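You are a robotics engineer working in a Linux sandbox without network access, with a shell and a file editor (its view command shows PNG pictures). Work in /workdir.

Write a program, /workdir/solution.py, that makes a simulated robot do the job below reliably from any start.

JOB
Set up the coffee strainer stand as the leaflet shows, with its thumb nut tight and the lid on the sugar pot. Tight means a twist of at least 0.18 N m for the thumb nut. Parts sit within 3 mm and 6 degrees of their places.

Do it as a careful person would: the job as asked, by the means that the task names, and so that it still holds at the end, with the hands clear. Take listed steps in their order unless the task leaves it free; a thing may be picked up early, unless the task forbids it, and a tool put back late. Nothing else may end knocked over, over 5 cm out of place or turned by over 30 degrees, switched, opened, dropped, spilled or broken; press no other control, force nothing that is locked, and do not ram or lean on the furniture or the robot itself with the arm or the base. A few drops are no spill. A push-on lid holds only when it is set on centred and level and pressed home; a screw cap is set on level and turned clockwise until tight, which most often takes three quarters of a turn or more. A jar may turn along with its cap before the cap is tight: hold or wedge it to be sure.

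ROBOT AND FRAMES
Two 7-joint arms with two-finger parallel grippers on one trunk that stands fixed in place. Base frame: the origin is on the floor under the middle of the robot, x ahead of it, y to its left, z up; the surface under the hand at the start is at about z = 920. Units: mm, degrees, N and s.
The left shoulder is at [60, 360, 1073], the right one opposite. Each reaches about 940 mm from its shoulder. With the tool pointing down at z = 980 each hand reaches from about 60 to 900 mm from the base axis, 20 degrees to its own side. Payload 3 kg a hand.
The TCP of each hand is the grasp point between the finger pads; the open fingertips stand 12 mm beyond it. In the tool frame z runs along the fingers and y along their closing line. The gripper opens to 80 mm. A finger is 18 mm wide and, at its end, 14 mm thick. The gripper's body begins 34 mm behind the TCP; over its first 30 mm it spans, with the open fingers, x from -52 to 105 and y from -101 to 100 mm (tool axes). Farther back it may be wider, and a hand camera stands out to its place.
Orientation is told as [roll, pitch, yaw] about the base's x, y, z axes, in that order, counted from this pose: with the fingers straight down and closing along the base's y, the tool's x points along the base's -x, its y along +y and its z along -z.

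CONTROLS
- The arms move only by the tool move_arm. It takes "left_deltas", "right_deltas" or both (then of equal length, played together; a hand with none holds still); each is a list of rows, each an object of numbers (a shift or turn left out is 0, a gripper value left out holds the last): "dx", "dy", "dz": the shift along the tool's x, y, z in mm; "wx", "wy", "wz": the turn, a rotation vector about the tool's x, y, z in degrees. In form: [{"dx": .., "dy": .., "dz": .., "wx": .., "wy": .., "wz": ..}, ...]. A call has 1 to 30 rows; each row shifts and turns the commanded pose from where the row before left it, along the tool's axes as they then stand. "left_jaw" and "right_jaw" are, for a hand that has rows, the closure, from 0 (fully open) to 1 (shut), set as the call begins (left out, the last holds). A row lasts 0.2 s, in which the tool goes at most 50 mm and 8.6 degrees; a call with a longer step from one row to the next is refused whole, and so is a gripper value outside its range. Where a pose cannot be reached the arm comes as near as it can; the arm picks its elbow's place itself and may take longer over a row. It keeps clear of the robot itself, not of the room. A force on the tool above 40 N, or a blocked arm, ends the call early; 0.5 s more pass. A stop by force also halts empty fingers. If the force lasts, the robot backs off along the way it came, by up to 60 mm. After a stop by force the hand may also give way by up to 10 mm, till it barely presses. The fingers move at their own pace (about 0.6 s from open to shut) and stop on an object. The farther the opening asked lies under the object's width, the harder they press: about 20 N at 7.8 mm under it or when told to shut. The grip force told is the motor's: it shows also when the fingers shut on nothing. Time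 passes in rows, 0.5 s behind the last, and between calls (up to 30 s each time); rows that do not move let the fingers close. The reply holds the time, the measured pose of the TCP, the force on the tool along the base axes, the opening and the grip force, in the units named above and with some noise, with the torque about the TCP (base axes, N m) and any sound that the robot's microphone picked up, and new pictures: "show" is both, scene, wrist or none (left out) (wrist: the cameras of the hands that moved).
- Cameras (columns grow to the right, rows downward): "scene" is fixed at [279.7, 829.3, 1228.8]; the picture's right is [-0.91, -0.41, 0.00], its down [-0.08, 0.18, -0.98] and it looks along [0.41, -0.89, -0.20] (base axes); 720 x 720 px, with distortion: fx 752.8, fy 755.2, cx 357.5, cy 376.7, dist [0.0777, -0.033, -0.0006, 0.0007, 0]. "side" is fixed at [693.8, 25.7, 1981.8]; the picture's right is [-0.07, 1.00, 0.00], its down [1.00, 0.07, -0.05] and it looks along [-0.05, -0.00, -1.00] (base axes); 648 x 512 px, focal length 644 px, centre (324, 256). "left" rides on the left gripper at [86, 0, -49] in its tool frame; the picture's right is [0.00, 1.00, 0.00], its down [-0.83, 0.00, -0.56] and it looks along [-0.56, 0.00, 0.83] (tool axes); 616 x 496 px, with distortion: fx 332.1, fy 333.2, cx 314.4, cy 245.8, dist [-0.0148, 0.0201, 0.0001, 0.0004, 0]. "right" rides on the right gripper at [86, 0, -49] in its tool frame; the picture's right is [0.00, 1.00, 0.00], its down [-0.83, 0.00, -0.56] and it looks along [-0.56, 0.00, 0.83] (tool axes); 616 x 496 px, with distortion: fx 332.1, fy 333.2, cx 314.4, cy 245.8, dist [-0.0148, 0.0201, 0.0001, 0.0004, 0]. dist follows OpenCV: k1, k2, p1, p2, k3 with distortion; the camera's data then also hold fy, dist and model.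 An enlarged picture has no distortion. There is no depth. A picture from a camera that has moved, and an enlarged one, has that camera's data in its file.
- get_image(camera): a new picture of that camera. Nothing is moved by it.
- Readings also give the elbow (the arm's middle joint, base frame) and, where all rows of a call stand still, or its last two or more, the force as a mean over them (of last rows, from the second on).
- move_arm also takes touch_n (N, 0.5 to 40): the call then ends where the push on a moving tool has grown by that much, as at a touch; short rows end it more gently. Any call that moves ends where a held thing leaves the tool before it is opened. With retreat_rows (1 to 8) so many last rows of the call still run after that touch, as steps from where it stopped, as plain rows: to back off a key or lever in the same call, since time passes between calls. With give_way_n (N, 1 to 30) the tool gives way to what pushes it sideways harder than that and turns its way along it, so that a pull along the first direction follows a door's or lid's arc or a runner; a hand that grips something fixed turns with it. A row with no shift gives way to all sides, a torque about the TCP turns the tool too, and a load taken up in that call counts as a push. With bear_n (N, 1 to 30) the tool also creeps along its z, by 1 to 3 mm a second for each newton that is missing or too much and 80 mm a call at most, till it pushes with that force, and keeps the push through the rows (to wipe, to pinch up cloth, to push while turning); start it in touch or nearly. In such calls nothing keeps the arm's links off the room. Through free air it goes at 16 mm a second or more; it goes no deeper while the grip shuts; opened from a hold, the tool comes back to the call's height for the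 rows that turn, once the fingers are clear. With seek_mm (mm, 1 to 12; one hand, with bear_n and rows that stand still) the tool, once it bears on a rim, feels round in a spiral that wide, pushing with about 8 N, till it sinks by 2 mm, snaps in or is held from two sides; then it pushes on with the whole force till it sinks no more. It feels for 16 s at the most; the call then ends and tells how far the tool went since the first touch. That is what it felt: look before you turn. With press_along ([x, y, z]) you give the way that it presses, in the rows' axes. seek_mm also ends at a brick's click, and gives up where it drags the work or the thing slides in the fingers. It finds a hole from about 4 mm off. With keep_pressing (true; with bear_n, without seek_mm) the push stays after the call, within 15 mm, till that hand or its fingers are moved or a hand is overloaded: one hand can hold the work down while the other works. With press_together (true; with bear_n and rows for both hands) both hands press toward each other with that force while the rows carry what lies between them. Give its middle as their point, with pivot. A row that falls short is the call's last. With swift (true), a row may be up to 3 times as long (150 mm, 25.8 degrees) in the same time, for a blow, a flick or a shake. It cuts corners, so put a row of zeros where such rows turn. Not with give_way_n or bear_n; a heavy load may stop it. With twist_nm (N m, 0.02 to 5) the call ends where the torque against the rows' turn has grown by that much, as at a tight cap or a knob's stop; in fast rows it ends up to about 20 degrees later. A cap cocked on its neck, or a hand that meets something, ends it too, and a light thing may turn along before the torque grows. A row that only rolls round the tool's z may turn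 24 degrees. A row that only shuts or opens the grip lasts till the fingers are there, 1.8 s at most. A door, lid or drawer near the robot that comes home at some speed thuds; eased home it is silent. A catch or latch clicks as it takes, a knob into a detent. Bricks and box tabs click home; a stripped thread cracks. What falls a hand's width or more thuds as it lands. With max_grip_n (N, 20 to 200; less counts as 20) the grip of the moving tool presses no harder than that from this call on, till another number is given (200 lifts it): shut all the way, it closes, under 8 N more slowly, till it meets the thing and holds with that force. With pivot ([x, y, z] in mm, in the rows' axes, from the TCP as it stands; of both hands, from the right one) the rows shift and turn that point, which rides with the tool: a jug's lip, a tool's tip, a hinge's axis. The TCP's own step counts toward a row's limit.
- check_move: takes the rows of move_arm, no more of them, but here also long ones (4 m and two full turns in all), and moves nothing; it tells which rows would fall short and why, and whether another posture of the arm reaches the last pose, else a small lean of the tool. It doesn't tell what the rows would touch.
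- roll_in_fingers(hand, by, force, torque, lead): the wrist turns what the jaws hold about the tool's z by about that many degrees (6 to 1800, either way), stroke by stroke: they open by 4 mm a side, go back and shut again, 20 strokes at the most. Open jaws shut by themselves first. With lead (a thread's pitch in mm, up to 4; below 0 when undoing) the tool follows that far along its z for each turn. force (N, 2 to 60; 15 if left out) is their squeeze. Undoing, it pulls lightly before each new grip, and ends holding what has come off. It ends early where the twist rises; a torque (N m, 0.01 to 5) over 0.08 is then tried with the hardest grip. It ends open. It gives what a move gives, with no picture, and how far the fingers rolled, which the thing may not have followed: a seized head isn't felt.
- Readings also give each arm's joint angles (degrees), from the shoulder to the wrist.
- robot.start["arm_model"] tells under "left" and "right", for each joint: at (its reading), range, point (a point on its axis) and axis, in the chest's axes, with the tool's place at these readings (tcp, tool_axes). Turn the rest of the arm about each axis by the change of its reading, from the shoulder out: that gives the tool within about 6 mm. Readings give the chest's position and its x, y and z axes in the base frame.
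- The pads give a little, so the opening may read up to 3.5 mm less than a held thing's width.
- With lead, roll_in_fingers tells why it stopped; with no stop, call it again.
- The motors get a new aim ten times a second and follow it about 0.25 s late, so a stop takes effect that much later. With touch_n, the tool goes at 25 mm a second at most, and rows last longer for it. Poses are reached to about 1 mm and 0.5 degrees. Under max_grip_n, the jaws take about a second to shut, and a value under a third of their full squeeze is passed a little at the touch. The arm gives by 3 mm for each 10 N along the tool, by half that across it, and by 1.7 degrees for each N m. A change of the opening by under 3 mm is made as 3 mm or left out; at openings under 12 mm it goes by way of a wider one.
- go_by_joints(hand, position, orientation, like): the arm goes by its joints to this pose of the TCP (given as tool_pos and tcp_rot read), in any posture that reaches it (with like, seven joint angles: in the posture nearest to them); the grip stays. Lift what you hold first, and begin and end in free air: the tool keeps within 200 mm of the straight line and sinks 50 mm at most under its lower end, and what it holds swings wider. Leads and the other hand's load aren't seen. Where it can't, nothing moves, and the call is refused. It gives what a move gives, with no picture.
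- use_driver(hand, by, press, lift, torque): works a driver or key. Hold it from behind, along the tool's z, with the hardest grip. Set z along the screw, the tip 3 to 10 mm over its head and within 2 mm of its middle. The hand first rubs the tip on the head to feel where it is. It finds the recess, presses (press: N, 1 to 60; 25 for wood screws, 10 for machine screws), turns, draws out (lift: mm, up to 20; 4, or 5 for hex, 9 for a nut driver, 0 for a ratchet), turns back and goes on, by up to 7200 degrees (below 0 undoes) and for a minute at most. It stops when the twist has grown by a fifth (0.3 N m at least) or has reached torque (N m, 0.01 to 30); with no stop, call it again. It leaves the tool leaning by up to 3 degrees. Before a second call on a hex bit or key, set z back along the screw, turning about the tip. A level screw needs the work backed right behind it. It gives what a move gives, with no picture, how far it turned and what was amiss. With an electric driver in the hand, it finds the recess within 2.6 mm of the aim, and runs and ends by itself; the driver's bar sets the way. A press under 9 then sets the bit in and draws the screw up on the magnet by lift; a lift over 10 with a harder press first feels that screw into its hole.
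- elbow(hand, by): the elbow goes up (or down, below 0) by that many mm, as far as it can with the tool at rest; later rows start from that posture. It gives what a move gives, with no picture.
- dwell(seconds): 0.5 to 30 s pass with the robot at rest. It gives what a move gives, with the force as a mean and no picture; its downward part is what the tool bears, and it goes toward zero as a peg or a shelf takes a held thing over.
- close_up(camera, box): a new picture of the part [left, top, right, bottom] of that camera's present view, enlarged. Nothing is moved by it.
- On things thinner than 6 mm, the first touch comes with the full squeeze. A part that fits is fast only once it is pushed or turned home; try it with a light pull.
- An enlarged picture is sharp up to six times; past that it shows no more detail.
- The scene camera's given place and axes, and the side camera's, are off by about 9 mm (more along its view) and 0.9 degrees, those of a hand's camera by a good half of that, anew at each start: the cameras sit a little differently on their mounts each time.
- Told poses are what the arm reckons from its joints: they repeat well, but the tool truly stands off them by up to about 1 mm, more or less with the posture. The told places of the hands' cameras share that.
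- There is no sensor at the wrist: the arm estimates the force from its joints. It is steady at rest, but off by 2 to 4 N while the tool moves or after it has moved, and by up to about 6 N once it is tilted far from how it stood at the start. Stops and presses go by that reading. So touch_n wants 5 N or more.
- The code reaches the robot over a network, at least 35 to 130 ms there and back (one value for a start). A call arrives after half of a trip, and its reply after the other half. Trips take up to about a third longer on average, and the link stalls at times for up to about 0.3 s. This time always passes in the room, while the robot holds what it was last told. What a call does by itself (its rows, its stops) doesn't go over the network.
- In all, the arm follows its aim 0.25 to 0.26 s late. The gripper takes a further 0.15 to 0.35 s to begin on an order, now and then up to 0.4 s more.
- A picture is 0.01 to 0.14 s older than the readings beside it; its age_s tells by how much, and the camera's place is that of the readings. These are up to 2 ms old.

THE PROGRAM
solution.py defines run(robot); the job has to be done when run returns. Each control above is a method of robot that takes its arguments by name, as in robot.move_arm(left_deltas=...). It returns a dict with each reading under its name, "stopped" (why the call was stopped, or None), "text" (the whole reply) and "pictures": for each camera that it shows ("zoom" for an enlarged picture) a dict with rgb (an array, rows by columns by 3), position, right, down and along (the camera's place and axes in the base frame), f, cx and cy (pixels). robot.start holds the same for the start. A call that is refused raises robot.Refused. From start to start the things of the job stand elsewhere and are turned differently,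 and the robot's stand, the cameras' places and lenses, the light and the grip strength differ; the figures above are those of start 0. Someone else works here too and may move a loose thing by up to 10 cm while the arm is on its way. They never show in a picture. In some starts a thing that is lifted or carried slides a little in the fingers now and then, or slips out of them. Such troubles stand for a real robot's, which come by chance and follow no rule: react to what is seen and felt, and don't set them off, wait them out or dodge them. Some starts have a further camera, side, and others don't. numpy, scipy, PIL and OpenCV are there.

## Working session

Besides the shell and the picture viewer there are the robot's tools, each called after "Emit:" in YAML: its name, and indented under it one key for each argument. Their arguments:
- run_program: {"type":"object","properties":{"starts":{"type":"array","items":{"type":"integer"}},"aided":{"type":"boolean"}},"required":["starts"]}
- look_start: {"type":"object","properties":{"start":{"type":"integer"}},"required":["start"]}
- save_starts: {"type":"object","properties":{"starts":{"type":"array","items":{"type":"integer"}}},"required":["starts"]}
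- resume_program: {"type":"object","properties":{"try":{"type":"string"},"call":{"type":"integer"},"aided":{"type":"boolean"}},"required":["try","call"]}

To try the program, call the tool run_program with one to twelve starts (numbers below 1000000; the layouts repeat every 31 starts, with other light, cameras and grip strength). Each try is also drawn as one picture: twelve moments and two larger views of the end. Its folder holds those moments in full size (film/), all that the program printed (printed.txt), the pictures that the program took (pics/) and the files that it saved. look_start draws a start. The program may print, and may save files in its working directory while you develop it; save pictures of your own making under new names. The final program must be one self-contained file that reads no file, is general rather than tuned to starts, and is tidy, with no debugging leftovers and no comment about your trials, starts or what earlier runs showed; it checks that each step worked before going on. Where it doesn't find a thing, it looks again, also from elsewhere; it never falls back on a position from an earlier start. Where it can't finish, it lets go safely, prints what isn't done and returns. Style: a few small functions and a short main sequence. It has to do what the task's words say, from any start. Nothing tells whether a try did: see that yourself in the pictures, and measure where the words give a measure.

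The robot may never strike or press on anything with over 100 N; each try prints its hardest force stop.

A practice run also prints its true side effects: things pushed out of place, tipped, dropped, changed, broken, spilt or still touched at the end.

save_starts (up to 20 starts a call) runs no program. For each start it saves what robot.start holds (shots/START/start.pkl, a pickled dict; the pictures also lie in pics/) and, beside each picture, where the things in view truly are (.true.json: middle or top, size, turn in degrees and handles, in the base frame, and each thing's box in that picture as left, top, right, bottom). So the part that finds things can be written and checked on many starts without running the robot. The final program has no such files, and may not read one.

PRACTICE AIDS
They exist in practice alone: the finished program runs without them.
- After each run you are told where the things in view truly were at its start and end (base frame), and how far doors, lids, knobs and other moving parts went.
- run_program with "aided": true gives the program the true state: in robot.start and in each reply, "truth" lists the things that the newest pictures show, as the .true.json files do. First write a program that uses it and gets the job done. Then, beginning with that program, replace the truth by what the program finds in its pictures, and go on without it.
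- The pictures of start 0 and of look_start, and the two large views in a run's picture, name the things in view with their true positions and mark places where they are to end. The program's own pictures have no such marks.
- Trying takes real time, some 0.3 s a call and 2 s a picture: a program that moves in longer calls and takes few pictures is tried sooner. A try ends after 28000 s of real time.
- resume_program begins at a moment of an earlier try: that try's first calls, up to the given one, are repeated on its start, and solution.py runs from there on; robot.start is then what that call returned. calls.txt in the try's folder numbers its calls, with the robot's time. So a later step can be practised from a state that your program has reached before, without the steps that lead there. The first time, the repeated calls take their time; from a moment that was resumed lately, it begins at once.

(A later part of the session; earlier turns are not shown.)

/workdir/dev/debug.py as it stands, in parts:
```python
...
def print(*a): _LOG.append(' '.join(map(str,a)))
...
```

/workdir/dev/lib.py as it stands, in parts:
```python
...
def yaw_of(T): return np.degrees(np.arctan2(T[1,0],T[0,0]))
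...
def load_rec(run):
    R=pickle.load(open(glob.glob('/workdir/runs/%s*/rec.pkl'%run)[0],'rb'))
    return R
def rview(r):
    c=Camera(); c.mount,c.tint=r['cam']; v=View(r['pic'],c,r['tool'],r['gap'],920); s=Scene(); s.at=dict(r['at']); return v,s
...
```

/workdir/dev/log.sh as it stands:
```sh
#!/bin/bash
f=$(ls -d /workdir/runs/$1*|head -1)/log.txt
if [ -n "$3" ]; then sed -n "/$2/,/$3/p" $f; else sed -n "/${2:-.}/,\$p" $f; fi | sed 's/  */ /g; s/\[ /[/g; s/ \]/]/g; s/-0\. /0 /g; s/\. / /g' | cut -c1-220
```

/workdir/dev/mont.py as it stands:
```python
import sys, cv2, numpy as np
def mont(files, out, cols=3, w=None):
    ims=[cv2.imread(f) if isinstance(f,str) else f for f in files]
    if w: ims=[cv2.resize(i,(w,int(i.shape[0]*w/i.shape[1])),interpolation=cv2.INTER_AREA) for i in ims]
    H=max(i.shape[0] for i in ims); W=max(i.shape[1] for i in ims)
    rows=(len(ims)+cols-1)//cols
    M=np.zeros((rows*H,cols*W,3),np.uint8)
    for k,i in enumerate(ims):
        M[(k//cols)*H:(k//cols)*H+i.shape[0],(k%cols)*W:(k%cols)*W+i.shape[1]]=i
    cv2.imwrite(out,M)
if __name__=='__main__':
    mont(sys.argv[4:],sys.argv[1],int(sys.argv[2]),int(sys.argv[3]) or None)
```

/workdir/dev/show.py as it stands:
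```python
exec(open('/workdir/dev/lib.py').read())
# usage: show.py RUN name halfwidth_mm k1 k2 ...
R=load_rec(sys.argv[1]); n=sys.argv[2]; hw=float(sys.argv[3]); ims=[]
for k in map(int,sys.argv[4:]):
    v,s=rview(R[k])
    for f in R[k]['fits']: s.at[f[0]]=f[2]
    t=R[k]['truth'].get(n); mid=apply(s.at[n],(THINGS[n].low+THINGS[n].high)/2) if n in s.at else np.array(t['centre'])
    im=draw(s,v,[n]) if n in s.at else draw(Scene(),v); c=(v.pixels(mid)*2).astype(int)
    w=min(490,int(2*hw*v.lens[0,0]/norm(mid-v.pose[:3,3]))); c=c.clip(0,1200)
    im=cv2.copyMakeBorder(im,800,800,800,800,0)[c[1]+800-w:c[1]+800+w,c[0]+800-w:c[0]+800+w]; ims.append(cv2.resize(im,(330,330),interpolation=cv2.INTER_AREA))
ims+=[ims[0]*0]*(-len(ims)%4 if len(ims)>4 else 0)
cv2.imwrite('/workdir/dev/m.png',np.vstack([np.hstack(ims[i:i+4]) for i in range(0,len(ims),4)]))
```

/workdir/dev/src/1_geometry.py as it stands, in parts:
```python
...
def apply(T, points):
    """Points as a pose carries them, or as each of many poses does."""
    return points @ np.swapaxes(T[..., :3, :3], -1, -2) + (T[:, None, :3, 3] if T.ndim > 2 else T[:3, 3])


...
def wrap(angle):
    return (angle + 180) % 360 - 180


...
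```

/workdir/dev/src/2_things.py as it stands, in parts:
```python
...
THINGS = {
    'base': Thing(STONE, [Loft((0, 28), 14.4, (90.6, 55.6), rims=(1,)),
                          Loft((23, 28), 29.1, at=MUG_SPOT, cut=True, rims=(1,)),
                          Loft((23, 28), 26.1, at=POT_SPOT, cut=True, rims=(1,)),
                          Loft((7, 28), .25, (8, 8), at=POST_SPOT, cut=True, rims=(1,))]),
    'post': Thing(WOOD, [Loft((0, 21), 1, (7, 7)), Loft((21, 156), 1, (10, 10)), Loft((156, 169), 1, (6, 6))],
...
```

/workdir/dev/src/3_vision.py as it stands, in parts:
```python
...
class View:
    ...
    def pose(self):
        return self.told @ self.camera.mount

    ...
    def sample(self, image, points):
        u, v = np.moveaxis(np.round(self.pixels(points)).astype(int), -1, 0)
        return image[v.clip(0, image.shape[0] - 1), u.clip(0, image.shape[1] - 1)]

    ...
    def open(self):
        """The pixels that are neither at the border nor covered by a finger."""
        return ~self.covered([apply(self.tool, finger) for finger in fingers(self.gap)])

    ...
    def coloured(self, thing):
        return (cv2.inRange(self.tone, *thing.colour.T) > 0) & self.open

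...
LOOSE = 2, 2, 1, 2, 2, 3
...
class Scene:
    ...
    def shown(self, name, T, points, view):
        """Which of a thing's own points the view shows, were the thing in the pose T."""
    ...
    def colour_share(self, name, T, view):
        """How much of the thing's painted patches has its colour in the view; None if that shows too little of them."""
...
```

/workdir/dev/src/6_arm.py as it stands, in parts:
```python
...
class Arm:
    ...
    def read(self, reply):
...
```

View /workdir/dev/m.png

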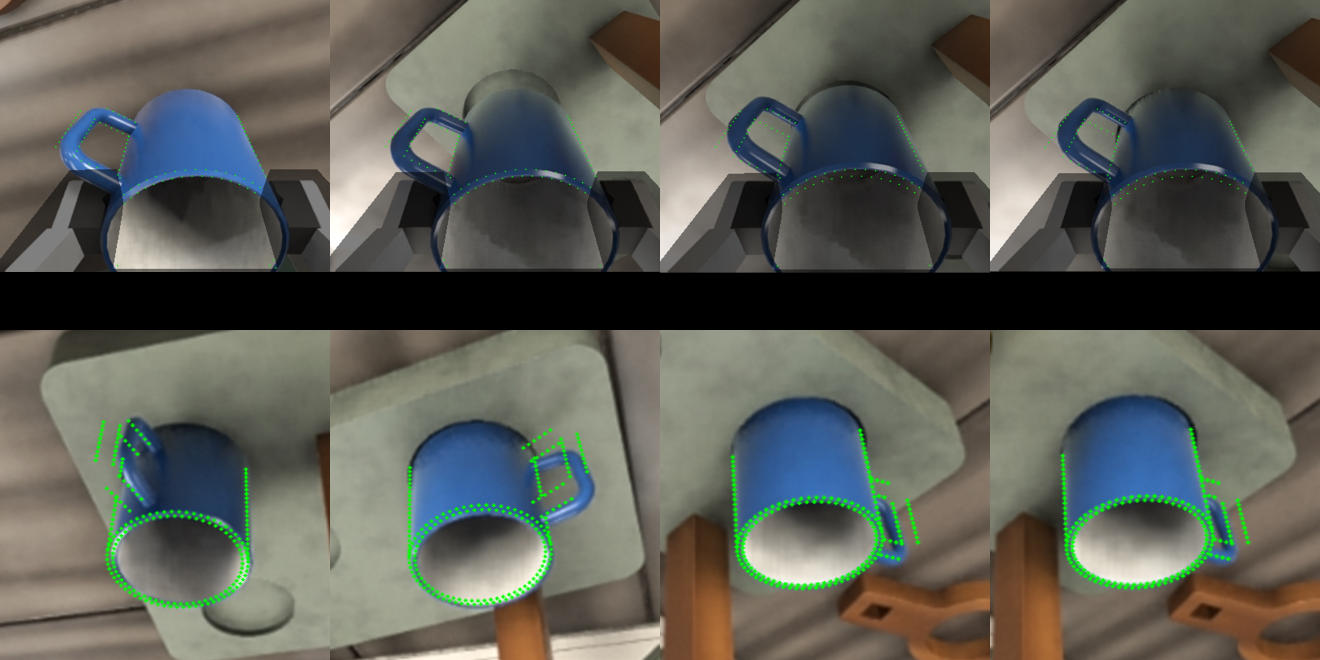

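```bash
cd /workdir; ls runs | tail -45 | tr '\n' ' '; cat > dev/t_mug.py <<'E'
exec(open('/workdir/dev/lib.py').read())
for d in sorted(glob.glob('/workdir/runs/0[34][079]_*')):
    if not os.path.exists(d+'/rec.pkl'): continue
    R=pickle.load(open(d+'/rec.pkl','rb')); out=[]
    for k,r in enumerate(R):
        for f in r['fits']:
            t=r['truth'].get('mug')
            if f[0]=='mug' and t and t['tilt']<5: out.append('%s%d'%('*'*(f[3] is not None and tuple(f[3])==LOOSE),round(wrap(yaw_of(f[2])-t['yaw']))))
    print(d[-11:],' '.join(out))
E
python3 dev/t_mug.py
```

```text
031_start52 031_start53 031_start54 031_start55 032_start52 033_start52 034_start52 035_start52 036_start54 037_start54 037_start56 037_start57 037_start58 037_start60 037_start61 037_start62 037_start63 038_start58 038_start64 038_start65 038_start66 038_start67 038_start68 039_start69 039_start70 039_start71 039_start72 039_start73 039_start74 039_start75 039_start76 039_start77 039_start78 040_start79 040_start80 040_start81 040_start82 040_start83 040_start84 040_start85 040_start86 040_start87 040_start88 040_start89 040_start90 030_start44 1 0 0 0 1 2 1 2 *1 *0 *0 *-1 *-1 *-1 *-1
030_start45 1 0 0 0 1 2 2 2 *0 *1 *0 *0 *0 *0 *0
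030_start46 1 0 0 0 1 2 2 1 *0 *0 *-1 *-1 *-1 *0 *0
030_start48 0 0 -1 0 1 1 1 1 0 1 1 *0 *0 *0 *0 *0 *0 *-1
030_start49 1 1 1 1 2 1 1 1 *0 *0 *-1 *0 *-1 *-1 *-1
030_start50 1 0 0 1 -2 -1 -1 -1 1 0 1 1 *-1 *-1 *-1 *0 *0 *0 *0 *0 *0 *0 *0 *0 *0 *0 *-1 *0
030_start51 2 1 1 1 0 1 1 1 *0 *0 *0 *0 *1 *0 *0 *0 *0 *0 *0 *0 *0 *1 *0
030_start59 0 0 0 0 0 0 -1 0 *0 *1 *1 *0 *1 *1 *0 *0 *0
037_start54 1 0 0 1 1 1 1 1 0 1 1 *1 *1 *1 *1 *0 *1 *0 *0
037_start56 0 0 0 0 0 1 0 0 1 1 1 1 6 0 0 0 0 0 2 2 2 -1 -1 -1 -1 -1 -1 -1 -1 *0 *0 *0 *0 *0 *0 *0 *0 *0 *0
037_start57 1 1 1 1 2 1 1 1 0 0 0 0 0 0 -1 -1 *-1 *-1 *-1 *-1 *-1 *0 *0
037_start58 1 0 0 0 0 0 1 1 *0 *0 *0 *-1 *-1 *-1 *-1 *0 *-1 *-1 *-1 *0 *-1 *0 *0 *-1 *-1
037_start60 2 1 1 1 2 1 1 1 *0 *0 *0 *0 *0 *0 *-1 *0 *0 *0 *0 *0 *0 *-1 *-1 *-1 *-1 *-1 *-1 *0 *0
037_start61 1 0 0 0 1 1 1 0 *-1 *-1 *-1 *-1 *-1 *-1 *0 *0
037_start62 1 1 1 1 1 1 1 1 *0 *0 *0 *0 *0 *-1 *-1 *-2 *-1
037_start63 -1 -1 -1 -1 -1 -1 -1 -1 *0 *0 *0 *-1 *-1 *0 *0
039_start69 1 0 0 0 0 1 1 1 *0 *0 *1 *0 *0 *0 *0
039_start70 -1 1 1 1 1 1 1 2 *1 *1 *0 *0 *1 *1 *0
039_start71 0 -1 -1 -1 -1 1 0 0 -1 1 1 1 1 1 1 1 *0 *0 *0 *0 *0 *0 *0
039_start72 2 1 1 1 1 1 1 1 *0 *0 *0 *0 *0 *0 *0 *0
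039_start73 -1 -1 -1 -1 -1 -1 -1 -1 *0 *0 *0 *0 *0 *0 *0
039_start74 -1 0 0 0 0 -1 0 0 *1 *1 *1 *1 *1 *1 *1
039_start75 1 0 0 0 1 2 1 2 *0 *1 *1 *0 *0 *1 *0
039_start76 1 1 1 1 1 1 2 2 *1 *0 *0 *0 *0 *0 *0 *0 *0
039_start77 1 0 0 1 0 1 1 1 1 2 2 2 2 *0 *0 *0 *-1 *0 *0 *-1 *0 *0 *0 *0 *0 *0
039_start78 -1 -1 -1 -1 -1 -1 -1 -1 *0 *0 *0 *0 *-1 *0 *-1 *1 *0 *0 *-1
040_start79 0 -1 -1 -1 -1 0 -1 -1 *0 *0 *0 *0 *0 *0 *0
040_start80 0 0 0 0 1 1 1 1 *0 *0 *0 *0 *0 *-1 *-1
040_start81 1 1 1 1 1 1 1 1 *0 *0 *0 *0 *0 *0 *0 *0 *0
040_start82 1 2 2 2 3 3 2 2 *0 *0 *0 *-1 *0 *-1 *-1 *0
040_start83 0 0 0 0 0 -1 0 -1 *0 *0 *0 *0 *-1 *-1 *0 *0 *0
040_start84 1 1 1 -1 -1 0 0 -1 0 0 0 *0 *0 *0 *0 *0 *0 *0 *0 *0
040_start85 0 0 0 0 0 1 1 1 *1 *0 *0 *0 *0 *0 *0 *0
040_start86 1 1 1 1 3 1 1 1 1 1 0 1 1 0 0 -2 -1 0 0 0 0 0 1 0 *-1 *0 *0 *0 *0 *0 *0 *0
040_start87 0 1 1 1 1 1 1 1 *1 *1 *1 *0 *0 *0 *0 *0
040_start88 2 4 4 4 4 5 9 9 *8 *8 *9 *8 *8 *8 *8 *8
040_start89 1 1 1 1 1 0 1 1 *0 *0 *0 *0 *0 *0 *0 *0
040_start90 2 1 1 1 1 1 1 1 *0 *0 *0 *0 *0 *0 *0 *0 *0
```

```bash
cd /workdir; python3 dev/show.py 040_start88 mug 60 23 24 25 26; cat > /tmp/a.py <<'E'
exec(open('/workdir/dev/lib.py').read())
R=load_rec('040_start88')
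for k in (23,24,25,26,27,28,29,30,33,44):
    v,s=rview(R[k])
    f=[f for f in R[k]['fits'] if f[0]=='mug'][0]
    views=[v] if k<31 else [rview(R[j])[0] for j in (k-2,k-1,k)]
    out=[]
    for y in (-12,-8,-4,0,4,8):
        T=f[1]@pose(yaw=y)
        fit=s.fit('mug',T,views,f[3],3,f[4])
        cs=[c for c in (s.colour_share('mug',fit.pose,w) for w in views) if c is not None]
        out.append('%5.1f %.2f %.2f'%(wrap(yaw_of(fit.pose)-R[k]['truth']['mug']['yaw']),fit.share,np.mean(cs)))
    print(k,' | '.join(out))
E
python3 /tmp/a.py
```

```text
23  -6.2 0.71 0.53 |   1.1 0.73 0.96 |   1.3 0.74 0.95 |   1.7 0.79 0.96 |   9.9 0.69 0.54 |  10.2 0.71 0.54
24  -9.1 0.81 0.49 |  -7.2 0.82 0.56 |   0.7 0.85 0.85 |   4.2 0.87 0.67 |   5.5 0.87 0.70 |  10.3 0.80 0.54
25  -7.8 0.81 0.49 |  -3.8 0.80 0.67 |   0.2 0.86 0.83 |   4.2 0.86 0.67 |   8.2 0.84 0.53 |  12.2 0.78 0.39
26  -7.8 0.76 0.47 |  -3.8 0.75 0.64 |   0.3 0.79 0.77 |   4.2 0.77 0.76 |   8.3 0.81 0.72 |  12.2 0.78 0.55
27  -7.8 0.66 0.52 |  -3.7 0.67 0.62 |   0.4 0.68 0.82 |   4.2 0.67 0.81 |   8.3 0.78 0.75 |  12.3 0.66 0.60
28  -7.4 0.63 0.36 |  -3.4 0.58 0.62 |   0.7 0.70 0.79 |   4.5 0.77 0.75 |   8.7 0.76 0.63 |  12.6 0.72 0.48
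29  -2.8 0.48 0.71 |   1.2 0.43 0.80 |   5.2 0.47 0.63 |   9.1 0.45 0.46 |  13.1 0.32 0.30 |  17.2 0.34 0.30
30  -3.3 0.47 0.74 |   0.6 0.47 0.80 |   4.6 0.46 0.65 |   8.6 0.44 0.48 |  12.6 0.33 0.33 |  16.6 0.34 0.37
33  -0.8 0.62 0.92 |  -0.4 0.62 0.91 |   7.6 0.61 0.69 |   8.4 0.62 0.67 |  11.5 0.58 0.56 |  16.5 0.58 0.44
44  -1.0 0.62 0.92 |   0.3 0.66 0.90 |   1.8 0.61 0.84 |   8.0 0.63 0.68 |  11.5 0.59 0.55 |  15.0 0.58 0.44
```

View /workdir/dev/m.png

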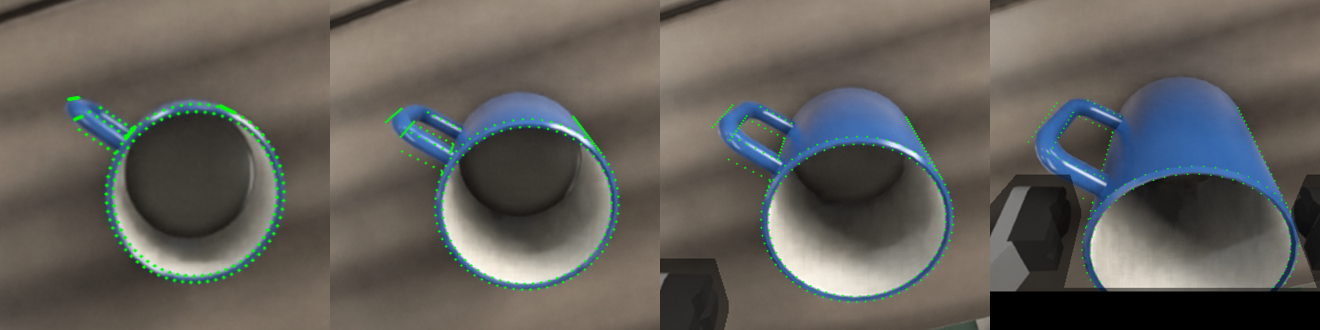

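```bash
cd /workdir; cat > /tmp/a.py <<'E'
exec(open('/workdir/dev/lib.py').read())
import sys
def scan(s,name,T,views):
    th=THINGS[name]; yaws=np.arange(-20,21); tot=np.zeros(len(yaws)); n=0
    paint=np.vstack(th.patches[1:])
    for v in views:
        sh=s.shown(name,T,paint,v)
        col=cv2.GaussianBlur(np.float32(v.coloured(th)),(0,0),1.5)
        if sh.sum():
            tot+=v.sample(col,apply(T@np.array([pose(yaw=y) for y in yaws]),paint[sh])).sum(1); n+=sh.sum()
    return yaws,tot/max(n,1),n
rows=[]
for d in sorted(glob.glob('/workdir/runs/0[34][079]_*'))[int(sys.argv[1])::2]:
    if not os.path.exists(d+'/rec.pkl'): continue
    R=pickle.load(open(d+'/rec.pkl','rb')); out=[]; ni=0
    for k,r in enumerate(R):
        for f in r['fits']:
            t=r['truth'].get('mug')
            if f[0]=='mug' and t and t['tilt']<5:
                multi=tuple(f[3])==LOOSE; ni+=multi
                if multi and ni not in (1,2,5,7): continue
                v,s=rview(r); views=[rview(R[j])[0] for j in (k-2,k-1,k)] if multi else [v]
                y,sc,n=scan(s,'mug',f[2],views)
                w=(sc-(sc.max()-.1)).clip(0); c=(y*w).sum()/w.sum()
                e=wrap(yaw_of(f[2])-t['yaw'])
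                rows.append((multi,e,e+c,sc.max()-sc[20],sc.max(),n,np.ptp(y[w>0]),d[-11:],k))
pickle.dump(rows,open('/tmp/mug%s.pkl'%sys.argv[1],'wb'))
E
(python3 /tmp/a.py 0 & python3 /tmp/a.py 1; wait); python3 - <<'E'
import pickle,numpy as np
rows=pickle.load(open('/tmp/mug0.pkl','rb'))+pickle.load(open('/tmp/mug1.pkl','rb'))
A=np.array([r[:7] for r in rows],float)
for m in (0,1):
    B=A[A[:,0]==m]; print(m,len(B),'edge',np.percentile(B[:,1],[1,10,50,90,99]).round(1),'colour',np.percentile(B[:,2],[1,10,50,90,99]).round(1),'gain',np.percentile(B[:,3],[50,90,99]).round(2),'max',np.percentile(B[:,4],[1,10,50]).round(2),'n',np.percentile(B[:,5],[1,10,50]))
for r in rows:
    if r[3]>.08 or abs(r[1])>2.6: print(np.round(r[:7],2).tolist(),*r[7:])
E
```

```text
0 375 edge [-1.2 -0.8  0.6  1.5  4.3] colour [-10.2  -3.9   1.6   3.4   4.5] gain [0.02 0.07 0.59] max [0.   0.52 0.61] n [ 0. 18. 39.]
1 152 edge [-1.1 -0.6 -0.   0.7  8.2] colour [-3.4 -2.3 -1.2  0.1  0.9] gain [0.01 0.02 0.3 ] max [0.56 0.59 0.66] n [ 81.59 117.   133.  ]
[0.0, 0.91, 2.83, 0.08, 0.66, 19.0, 3.0] 037_start54 38
[0.0, -0.76, -3.02, 0.12, 0.78, 21.0, 3.0] 039_start71 62
[0.0, 0.52, 3.83, 0.08, 0.65, 41.0, 7.0] 039_start77 50
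[0.0, -0.62, -5.95, 0.11, 0.58, 34.0, 9.0] 040_start79 28
[0.0, -0.41, -6.47, 0.11, 0.59, 34.0, 7.0] 040_start83 28
[0.0, 0.07, 3.14, 0.13, 0.67, 27.0, 4.0] 040_start87 25
[0.0, 0.87, 3.3, 0.13, 0.72, 16.0, 4.0] 040_start87 27
[0.0, 0.86, 2.52, 0.11, 0.34, 7.0, 16.0] 040_start87 28
[0.0, 0.8, 2.54, 0.09, 0.38, 4.0, 3.0] 040_start87 29
[0.0, 0.81, 2.77, 0.1, 0.3, 4.0, 3.0] 040_start87 32
[0.0, 1.34, 3.9, 0.08, 0.66, 39.0, 4.0] 040_start89 30
[0.0, -0.34, -8.56, 0.25, 0.65, 30.0, 6.0] 030_start59 78
[0.0, 0.39, -10.34, 0.36, 0.5, 7.0, 2.0] 037_start56 28
[0.0, 0.98, -10.09, 0.59, 1.0, 4.0, 18.0] 037_start56 46
[0.0, 0.02, -11.03, 0.64, 1.0, 4.0, 18.0] 037_start56 47
[0.0, -0.05, -11.1, 0.64, 1.0, 4.0, 18.0] 037_start56 48
[0.0, 5.9, -9.58, 0.2, 0.4, 38.0, 11.0] 037_start56 53
[0.0, 2.04, 18.71, 0.58, 1.0, 19.0, 7.0] 037_start56 86
[0.0, 2.18, 19.39, 0.61, 1.0, 18.0, 6.0] 037_start56 87
[0.0, 2.13, 19.48, 0.59, 1.0, 18.0, 6.0] 037_start56 88
[0.0, -0.94, -5.95, 0.09, 0.59, 36.0, 8.0] 037_start63 28
[0.0, -0.9, -5.83, 0.09, 0.66, 37.0, 9.0] 037_start63 29
[0.0, -0.43, -10.66, 0.2, 0.62, 30.0, 10.0] 039_start74 26
[0.0, 1.14, 3.95, 0.08, 0.57, 40.0, 5.0] 039_start76 36
[0.0, -0.83, -8.07, 0.19, 0.67, 30.0, 6.0] 039_start78 34
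[0.0, -0.73, -6.48, 0.09, 0.64, 37.0, 9.0] 039_start78 35
[0.0, 1.21, 3.86, 0.09, 0.61, 34.0, 5.0] 040_start82 50
[0.0, 3.01, 4.49, 0.02, 0.47, 38.0, 9.0] 040_start82 55
[0.0, 2.62, 1.86, 0.0, 0.09, 44.0, 40.0] 040_start86 85
[0.0, 4.22, -0.26, 0.13, 0.62, 40.0, 3.0] 040_start88 24
[0.0, 4.24, 0.7, 0.08, 0.62, 45.0, 6.0] 040_start88 25
[0.0, 4.24, 2.42, 0.04, 0.67, 51.0, 5.0] 040_start88 26
[0.0, 4.14, 2.74, 0.03, 0.71, 45.0, 5.0] 040_start88 27
[0.0, 4.54, 3.78, 0.01, 0.65, 46.0, 5.0] 040_start88 28
[0.0, 9.14, 0.54, 0.41, 0.74, 46.0, 3.0] 040_start88 29
[0.0, 8.82, 0.03, 0.36, 0.72, 46.0, 3.0] 040_start88 30
[1.0, 8.33, -3.35, 0.36, 0.67, 152.0, 10.0] 040_start88 33
[1.0, 8.03, -3.43, 0.34, 0.67, 152.0, 9.0] 040_start88 44
[1.0, 8.3, -1.65, 0.26, 0.67, 135.0, 9.0] 040_start88 77
[1.0, 7.65, -1.32, 0.23, 0.67, 135.0, 9.0] 040_start88 91
```

```bash
cd /workdir; for d in runs/039* runs/040*; do echo -n "${d: -2} "; grep -h '^post' $d/printed.txt | sed 's/ cpu.*//'; grep inspect $d/log.txt | tail -1 | sed "s/[' :]//g"; done
```

```text
69 post [0,0,0] t0 | mug [-2,1,0] t0 y-1 | pot [-1,-1,0] t0 | lid [0,-1,0] t0 | ring [0,0,0] t0 y-1 | nut [0,-1,0] t0 | stra [0,1,0] t0 y1
inspect{post[0.4,2.2],mug[1.0,0.4],pot[0.0,0.0],lid[1.8,0.1],ringarm[0.9,3.1],nut[0.5,1.9],strainer[0.7,1.9]}7
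70 post [-1,0,0] t0 | mug [-1,1,0] t0 y-1 | pot [1,1,0] t0 | lid [0,0,0] t0 | ring [0,0,0] t0 y0 | nut [-1,0,0] t0 | stra [0,1,0] t0 y2
inspect{post[1.3,1.4],mug[1.7,1.2],pot[0.0,0.0],lid[0.4,0.3],ringarm[0.2,2.0],nut[0.3,0.8],strainer[0.9,2.2]}7
71 post [0,0,0] t0 | mug [0,0,0] t0 y-1 | pot [1,1,0] t0 | lid [0,1,0] t0 | ring [1,0,0] t0 y0 | nut [0,0,0] t0 | stra [1,2,0] t0 y1
inspect{post[0.2,1.0],mug[0.5,1.5],pot[0.0,0.0],lid[0.8,0.1],ringarm[1.0,1.2],nut[0.8,1.3],strainer[1.4,1.5]}7
72 post [0,0,0] t0 | mug [0,0,0] t0 y-1 | pot [1,0,0] t0 | lid [1,0,0] t0 | ring [0,0,0] t0 y0 | nut [0,0,0] t0 | stra [1,1,0] t0 y0
inspect{post[0.7,0.7],mug[0.8,1.2],pot[0.0,0.0],lid[0.9,0.4],ringarm[0.4,0.6],nut[0.2,1.6],strainer[0.4,0.7]}7
73 post [0,0,0] t0 | mug [0,-1,0] t0 y1 | pot [1,1,0] t0 | lid [0,1,0] t0 | ring [1,-1,0] t0 y0 | nut [0,-1,0] t0 | stra [0,0,0] t0 y1
inspect{post[0.4,1.2],mug[0.9,1.0],pot[0.0,0.0],lid[0.8,0.2],ringarm[0.5,1.5],nut[0.2,0.9],strainer[1.0,1.0]}7
74 post [0,-1,0] t0 | mug [-1,-1,0] t0 y0 | pot [-1,0,0] t0 | lid [0,-1,0] t0 | ring [0,-1,0] t0 y0 | nut [0,-1,0] t0 | stra [-1,1,0] t0 y0
inspect{post[0.7,1.5],mug[1.0,1.0],pot[0.0,0.0],lid[0.8,0.1],ringarm[1.0,1.9],nut[1.0,0.7],strainer[0.8,1.1]}7
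75 post [-1,-1,0] t0 | mug [-1,0,0] t0 y-1 | pot [0,0,0] t0 | lid [0,0,0] t0 | ring [-1,-1,0] t0 y-1 | nut [-1,-1,0] t0 | stra [-2,0,0] t0 y0
inspect{post[0.5,1.1],mug[0.7,1.3],pot[0.0,0.0],lid[0.7,0.1],ringarm[0.9,0.6],nut[0.2,0.7],strainer[1.1,0.6]}7
76 post [0,-2,0] t1 | mug [-1,1,0] t0 y-1 | pot [1,0,0] t0 | lid [1,0,0] t0 | ring [1,-3,-1] t1 y0 | nut [0,-4,0] t1 | stra [1,-2,-2] t1 y2
inspect{post[1.0,1.6],mug[0.8,1.8],pot[0.0,0.0],lid[1.0,0.2],ringarm[0.4,0.9],nut[0.4,1.6],strainer[0.9,1.6]}7
77 post [-1,0,0] t0 | mug [-1,0,0] t0 y-2 | pot [0,1,0] t0 | lid [0,0,0] t0 | ring [-294,-174,-1057] t90 y68 | nut [-236,-233,-177] t0 | stra [231,-20,-106] t0 y33
inspect{post[0.4,0.2],mug[1.0,2.5],pot[0.0,0.0],lid[0.9,0.2]}4
78 post [0,-2,0] t0 | mug [0,-2,0] t0 y1 | pot [0,1,0] t0 | lid [0,1,0] t0 | ring [0,-2,0] t0 y0 | nut [0,-2,0] t0 | stra [2,0,0] t0 y2
inspect{post[0.3,2.1],mug[1.9,1.1],pot[0.0,0.0],lid[0.9,1.1],ringarm[0.1,2.5],nut[0.6,1.5],strainer[1.2,2.2]}7
79 post [1,1,0] t0 | mug [-1,0,0] t0 y0 | pot [0,1,0] t0 | lid [0,0,0] t0 | ring [-1,0,0] t0 y-2 | nut [1,0,0] t0 | stra [-2,-1,0] t0 y-2
inspect{post[0.3,1.0],mug[0.4,0.6],pot[0.0,0.0],lid[0.2,0.2],ringarm[0.2,1.3],nut[0.2,1.3],strainer[0.6,0.7]}7
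80 post [0,-1,0] t1 | mug [0,1,0] t0 y-1 | pot [0,0,0] t0 | lid [-1,-1,0] t0 | ring [-1,-1,0] t1 y-1 | nut [0,-2,0] t1 | stra [-3,-2,0] t1 y-1
inspect{post[0.3,1.1],mug[0.5,1.5],pot[0.0,0.0],lid[1.2,0.5],ringarm[0.7,0.7],nut[1.0,0.7],strainer[1.6,0.2]}7
81 post [0,-1,0] t0 | mug [0,0,0] t0 y-1 | pot [0,0,0] t0 | lid [0,0,0] t0 | ring [-1,-1,0] t0 y0 | nut [0,-1,0] t0 | stra [0,-1,0] t0 y0
inspect{post[0.7,0.7],mug[1.0,1.6],pot[0.0,0.0],lid[0.5,0.4],ringarm[0.4,1.4],nut[0.0,0.8],strainer[0.3,0.2]}7
82 post [0,0,0] t1 | mug [0,0,0] t0 y-2 | pot [0,1,0] t0 | lid [0,1,0] t0 | ring [0,-1,0] t1 y0 | nut [0,-1,0] t1 | stra [-1,-3,0] t1 y-2
inspect{post[0.8,1.2],mug[0.2,2.7],pot[0.0,0.0],lid[0.6,0.9],ringarm[1.0,1.6],nut[0.2,2.7],strainer[1.4,1.9]}7
83 post [0,-1,0] t0 | mug [0,-1,0] t0 y1 | pot [0,-1,0] t0 | lid [0,0,0] t0 | ring [0,-1,0] t0 y0 | nut [0,-2,0] t0 | stra [-1,0,0] t0 y0
inspect{post[0.5,2.9],mug[1.0,0.8],pot[0.0,0.0],lid[0.5,0.7],ringarm[0.3,3.3],nut[0.4,0.7],strainer[1.3,1.0]}7
84 post [0,0,0] t0 | mug [-2,1,0] t0 y0 | pot [0,0,0] t0 | lid [0,0,0] t0 | ring [0,-1,0] t0 y-1 | nut [0,-1,0] t0 | stra [-1,1,0] t0 y1
inspect{post[1.2,1.3],mug[1.1,0.5],pot[0.0,0.0],lid[0.7,0.2],ringarm[0.4,1.3],nut[0.5,0.2],strainer[0.7,1.4]}7
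85 post [0,-1,0] t0 | mug [-1,0,0] t0 y-1 | pot [0,0,0] t0 | lid [0,1,0] t0 | ring [1,-1,0] t0 y0 | nut [0,-2,0] t0 | stra [0,-2,0] t0 y0
inspect{post[0.6,1.9],mug[0.2,1.0],pot[0.0,0.0],lid[0.8,0.1],ringarm[0.3,1.8],nut[0.4,0.7],strainer[0.3,1.1]}7
86 post [-1,0,0] t0 | mug [-1,0,0] t0 y-1 | pot [-1,0,0] t0 | lid [-1,0,0] t0 | ring [0,-1,0] t0 y0 | nut [-1,-1,0] t0 | stra [0,1,0] t0 y1
inspect{post[0.7,1.1],mug[0.5,1.3],pot[0.0,0.0],lid[0.3,0.5],ringarm[0.5,1.4],nut[0.5,0.4],strainer[0.9,0.4]}7
87 post [1,0,0] t0 | mug [-1,1,0] t0 y-1 | pot [-1,-1,0] t0 | lid [-1,-1,0] t0 | ring [-1,0,0] t0 y-2 | nut [1,0,0] t0 | stra [-2,-1,0] t0 y-1
inspect{post[0.1,2.8],mug[1.1,0.8],pot[0.0,0.0],lid[0.8,0.7],ringarm[0.5,4.2],nut[1.2,1.3],strainer[1.1,1.4]}7
88 post [0,0,0] t0 | mug [-1,3,0] t0 y-8 | pot [1,0,0] t0 | lid [1,1,0] t0 | ring [0,0,0] t0 y0 | nut [0,0,0] t0 | stra [-1,1,0] t0 y1
inspect{post[0.2,2.1],mug[1.2,0.4],pot[0.0,0.0],lid[0.8,0.2],ringarm[0.4,2.5],nut[0.2,1.6],strainer[1.5,1.1]}7
89 post [1,-2,0] t1 | mug [-1,0,0] t0 y-1 | pot [1,0,0] t0 | lid [1,0,0] t0 | ring [1,-2,-1] t1 y0 | nut [1,-3,0] t1 | stra [0,1,0] t1 y4
inspect{post[0.3,1.0],mug[0.9,1.3],pot[0.0,0.0],lid[0.2,0.2],ringarm[0.8,0.9],nut[0.7,1.6],strainer[1.0,2.8]}7
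90 post [0,0,0] t0 | mug [0,1,0] t0 y-1 | pot [0,0,0] t0 | lid [0,-1,0] t0 | ring [0,0,0] t0 y-1 | nut [0,-1,0] t0 | stra [0,-1,0] t0 y1
inspect{post[0.7,1.2],mug[0.7,0.6],pot[0.0,0.0],lid[1.2,0.2],ringarm[1.7,1.2],nut[1.2,2.7],strainer[1.8,2.0]}7
```

```bash
cd /workdir; for s in 80 82 89; do echo == $s; dev/log.sh 040_start$s 'do straighten' | grep -E 'inspect|\* (post|ring|nut|stra)|do |aim|STOP' | sed 's/ q \[.*//' ; done
```

```text
== 80
[1014 s, call 562] do straighten
== 82
[1068 s, call 509] do straighten
 aim 2 [-0.2 -0.1 -0.1]
 aim 4 [-0.3 -0.2 0.1]
 v127* post [0.76] at [774.9 148.3 927.7] moved [-0.9 1.4 0.1 0.2 -0.5 0.4] err [-0.8 -0.8 0.7] tilt 1 1
 v127* ring arm [0.62, 0.63, 0.62] at [772.9 147.7 1083.1] moved [2 -2 1.1 0.6 -0.1 -0.6] err [0.1 -0.8 0.2] tilt 0 1
 v127* nut [0.59, 0.57, 0.58] at [772 148 1097.8] moved [0.5 -0.5 0.5 0.4 0 -0.] err [-0.9 -0.7 0.8] tilt 2 1
 v127* strainer [0.68, 0.69, 0.69] at [701.8 155.7 1096.8] moved [-0.1 -0.3 -0.3 0.8 -0.7 -0.1] err [-0.3 -0.5 0.3] tilt 1 1
 inspect {'post': [0.8, 1.2], 'mug': [0.2, 2.7], 'pot': [0.0, 0.0], 'lid': [0.6, 0.9], 'ring arm': [1.0, 1.6], 'nut': [0.2, 2.7], 'strainer': [1.4, 1.9]} 7
== 89
[840 s, call 430] do straighten
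 aim 4 [0.1 0.5 0.1]
 aim 4 [0.3 -0.7 0.9]
 v98* post [0.88] at [744.5 63.3 927.2] moved [0 -0.3 0.2 0.2 -0.5 0.7] err [-0.5 0.6 0.2] tilt 1 1
 v98* ring arm [0.71, 0.69, 0.68] at [743.2 62.9 1082.8] moved [1.1 0.9 0.3 -0.4 -0.5 0.4] err [-0.8 0.8 0.4] tilt 1 1
 v98* nut [0.6, 0.61, 0.62] at [742.2 62.6 1097.2] moved [0 0.8 -0.3 0.1 -0.6 0.] err [-0.6 0.7 0.2] tilt 1 1
 v98* strainer [0.75, 0.76, 0.76] at [672.9 60.5 1095.8] moved [-0.4 -0.4 -0.4 -0.3 -0.7 3.5] err [-0.7 0.1 -0.5] tilt 1 1
 inspect {'post': [0.3, 1.0], 'mug': [0.9, 1.3], 'pot': [0.0, 0.0], 'lid': [0.2, 0.2], 'ring arm': [0.8, 0.9], 'nut': [0.7, 1.6], 'strainer': [1.0, 2.8]} 7
```

```bash
cd /workdir; cat > /tmp/a.py <<'E'
exec(open('/workdir/dev/lib.py').read())
import sys
def best_turn(s,name,T,views):
    fits=[s.fit(name,T@pose(yaw=y),views,LOOSE,3) for y in range(-12,13,4)]
    return max(fits,key=lambda f:f.share*sum(s.colour_share(name,f.pose,v) or 0 for v in views)).pose
rows=[]; rng=np.random.default_rng(0)
for d in sorted(glob.glob('/workdir/runs/0[34][09]_*'))[int(sys.argv[1])::2]:
    if not os.path.exists(d+'/rec.pkl'): continue
    R=pickle.load(open(d+'/rec.pkl','rb')); out=[]; ni={'mug':0,'strainer':0}
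    for k,r in enumerate(R):
        for f in r['fits']:
            n=f[0]; t=r['truth'].get(n)
            if n in ni and t and t['tilt']<5 and tuple(f[3])==LOOSE:
                ni[n]+=1
                if ni[n] not in (1,2,6): continue
                v,s=rview(r); views=[rview(R[j])[0] for j in (k-2,k-1,k)]
                for g in r['fits']: s.at[g[0]]=g[2]
                e=wrap(yaw_of(f[2])-t['yaw']); t0=time.time()
                e1=wrap(yaw_of(best_turn(s,n,f[2],views))-t['yaw']); dt=time.time()-t0
                p=rng.choice([-1,1])*rng.uniform(4,11)
                T=s.fit(n,f[2]@pose(yaw=p),views,LOOSE,3).pose
                e2=wrap(yaw_of(T)-t['yaw']); e3=wrap(yaw_of(best_turn(s,n,T,views))-t['yaw'])
                rows.append((n=='mug',e,e1,e2,e3,dt,d[-11:],k))
pickle.dump(rows,open('/tmp/mug%s.pkl'%sys.argv[1],'wb'))
E
export OMP_NUM_THREADS=1; (python3 /tmp/a.py 0 & python3 /tmp/a.py 1; wait); python3 - <<'E'
import pickle,numpy as np
rows=pickle.load(open('/tmp/mug0.pkl','rb'))+pickle.load(open('/tmp/mug1.pkl','rb'))
A=np.array([r[:6] for r in rows],float)
for m in (0,1):
    B=A[A[:,0]==m]; print(m,len(B),B[:,5].mean())
    for c in range(1,5): print(np.percentile(B[:,c],[0,10,50,90,100]).round(1))
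for r in rows:
    if max(abs(r[1]),abs(r[2]),abs(r[4]))>2: print(np.round(r[:6],2).tolist(),*r[6:])
E
```

```text
0 45 0.827376921971639
[-0.8 -0.6 -0.2  0.3  0.7]
[-0.9 -0.6 -0.1  0.4  0.8]
[-11.1 -10.2   4.    9.1  11.6]
[-0.9 -0.6 -0.1  0.4  0.7]
1 90 1.0187927537494235
[-1.2 -0.5  0.1  0.7  8.3]
[-1.9 -0.7  0.   0.9  1.9]
[-12.1 -10.4   0.1   9.8  17.9]
[-1.3 -0.7 -0.1  0.7  7.7]
[1.0, 8.33, 0.04, 16.73, 7.43, 1.14] 040_start88 33
[1.0, 8.03, 0.31, 17.88, 7.74, 1.1] 040_start88 44
[1.0, 7.91, -0.33, 10.56, -0.03, 0.92] 040_start88 80
```

```bash
cd /workdir; cat > /tmp/a.py <<'E'
exec(open('/workdir/dev/lib.py').read())
import sys
def col(s,n,T,views): return np.mean([c for c in (s.colour_share(n,T,v) for v in views) if c is not None] or -1)
rows=[]; rng=np.random.default_rng(0)
for d in sorted(glob.glob('/workdir/runs/0[34][079]_*'))[int(sys.argv[1])::2]:
    if not os.path.exists(d+'/rec.pkl'): continue
    R=pickle.load(open(d+'/rec.pkl','rb')); out=[]; ni={'mug':0,'strainer':0}
    for k,r in enumerate(R):
        for f in r['fits']:
            n=f[0]; t=r['truth'].get(n)
            if n in ni and t and t['tilt']<5 and tuple(f[3])==LOOSE:
                ni[n]+=1
                v,s=rview(r); views=[rview(R[j])[0] for j in (k-2,k-1,k)]
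                for g in r['fits']: s.at[g[0]]=g[2]
                rows.append((n=='mug',col(s,n,f[2],views),*[col(s,n,f[2]@pose(yaw=y),views) for y in (8,-8,20,-20,90)],d[-11:],k))
pickle.dump(rows,open('/tmp/mug%s.pkl'%sys.argv[1],'wb'))
E
export OMP_NUM_THREADS=1; (python3 /tmp/a.py 0 & python3 /tmp/a.py 1; wait); python3 - <<'E'
import pickle,numpy as np
rows=pickle.load(open('/tmp/mug0.pkl','rb'))+pickle.load(open('/tmp/mug1.pkl','rb'))
A=np.array([r[:7] for r in rows],float)
for m in (0,1):
    B=A[A[:,0]==m]; print(m,len(B))
    for c in range(1,7): print(np.percentile(B[:,c],[0,2,10,50,90,98,100]).round(2))
for r in rows:
    if r[1]<.8: print(np.round(r[:7],2).tolist(),*r[7:])
E
```

```text
0 60
[0.86 0.86 0.93 0.97 0.99 0.99 1.  ]
[0.22 0.25 0.29 0.35 0.45 0.45 0.47]
[0.24 0.24 0.26 0.31 0.39 0.42 0.47]
[0.01 0.01 0.02 0.03 0.04 0.05 0.07]
[0.   0.   0.01 0.02 0.04 0.05 0.11]
[0.   0.   0.   0.   0.01 0.08 0.09]
1 343
[0.62 0.73 0.86 0.92 0.94 0.95 0.95]
[0.44 0.53 0.63 0.71 0.76 0.79 0.82]
[0.61 0.68 0.72 0.77 0.81 0.86 0.93]
[0.32 0.34 0.37 0.51 0.59 0.63 0.71]
[0.4  0.42 0.45 0.51 0.59 0.69 0.73]
[0.29 0.33 0.37 0.47 0.53 0.56 0.59]
[1.0, 0.74, 0.56, 0.77, 0.36, 0.58, 0.38] 037_start62 112
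[1.0, 0.62, 0.79, 0.61, 0.53, 0.44, 0.36] 040_start82 93
[1.0, 0.73, 0.6, 0.77, 0.47, 0.62, 0.56] 040_start82 109
[1.0, 0.67, 0.44, 0.9, 0.43, 0.7, 0.5] 040_start88 33
[1.0, 0.68, 0.45, 0.91, 0.43, 0.7, 0.5] 040_start88 44
[1.0, 0.66, 0.48, 0.86, 0.45, 0.73, 0.52] 040_start88 55
[1.0, 0.75, 0.53, 0.93, 0.5, 0.69, 0.53] 040_start88 66
[1.0, 0.73, 0.53, 0.92, 0.5, 0.7, 0.51] 040_start88 77
[1.0, 0.73, 0.53, 0.93, 0.5, 0.7, 0.52] 040_start88 80
[1.0, 0.73, 0.53, 0.92, 0.5, 0.68, 0.53] 040_start88 91
[1.0, 0.71, 0.55, 0.93, 0.5, 0.7, 0.51] 040_start88 98
```

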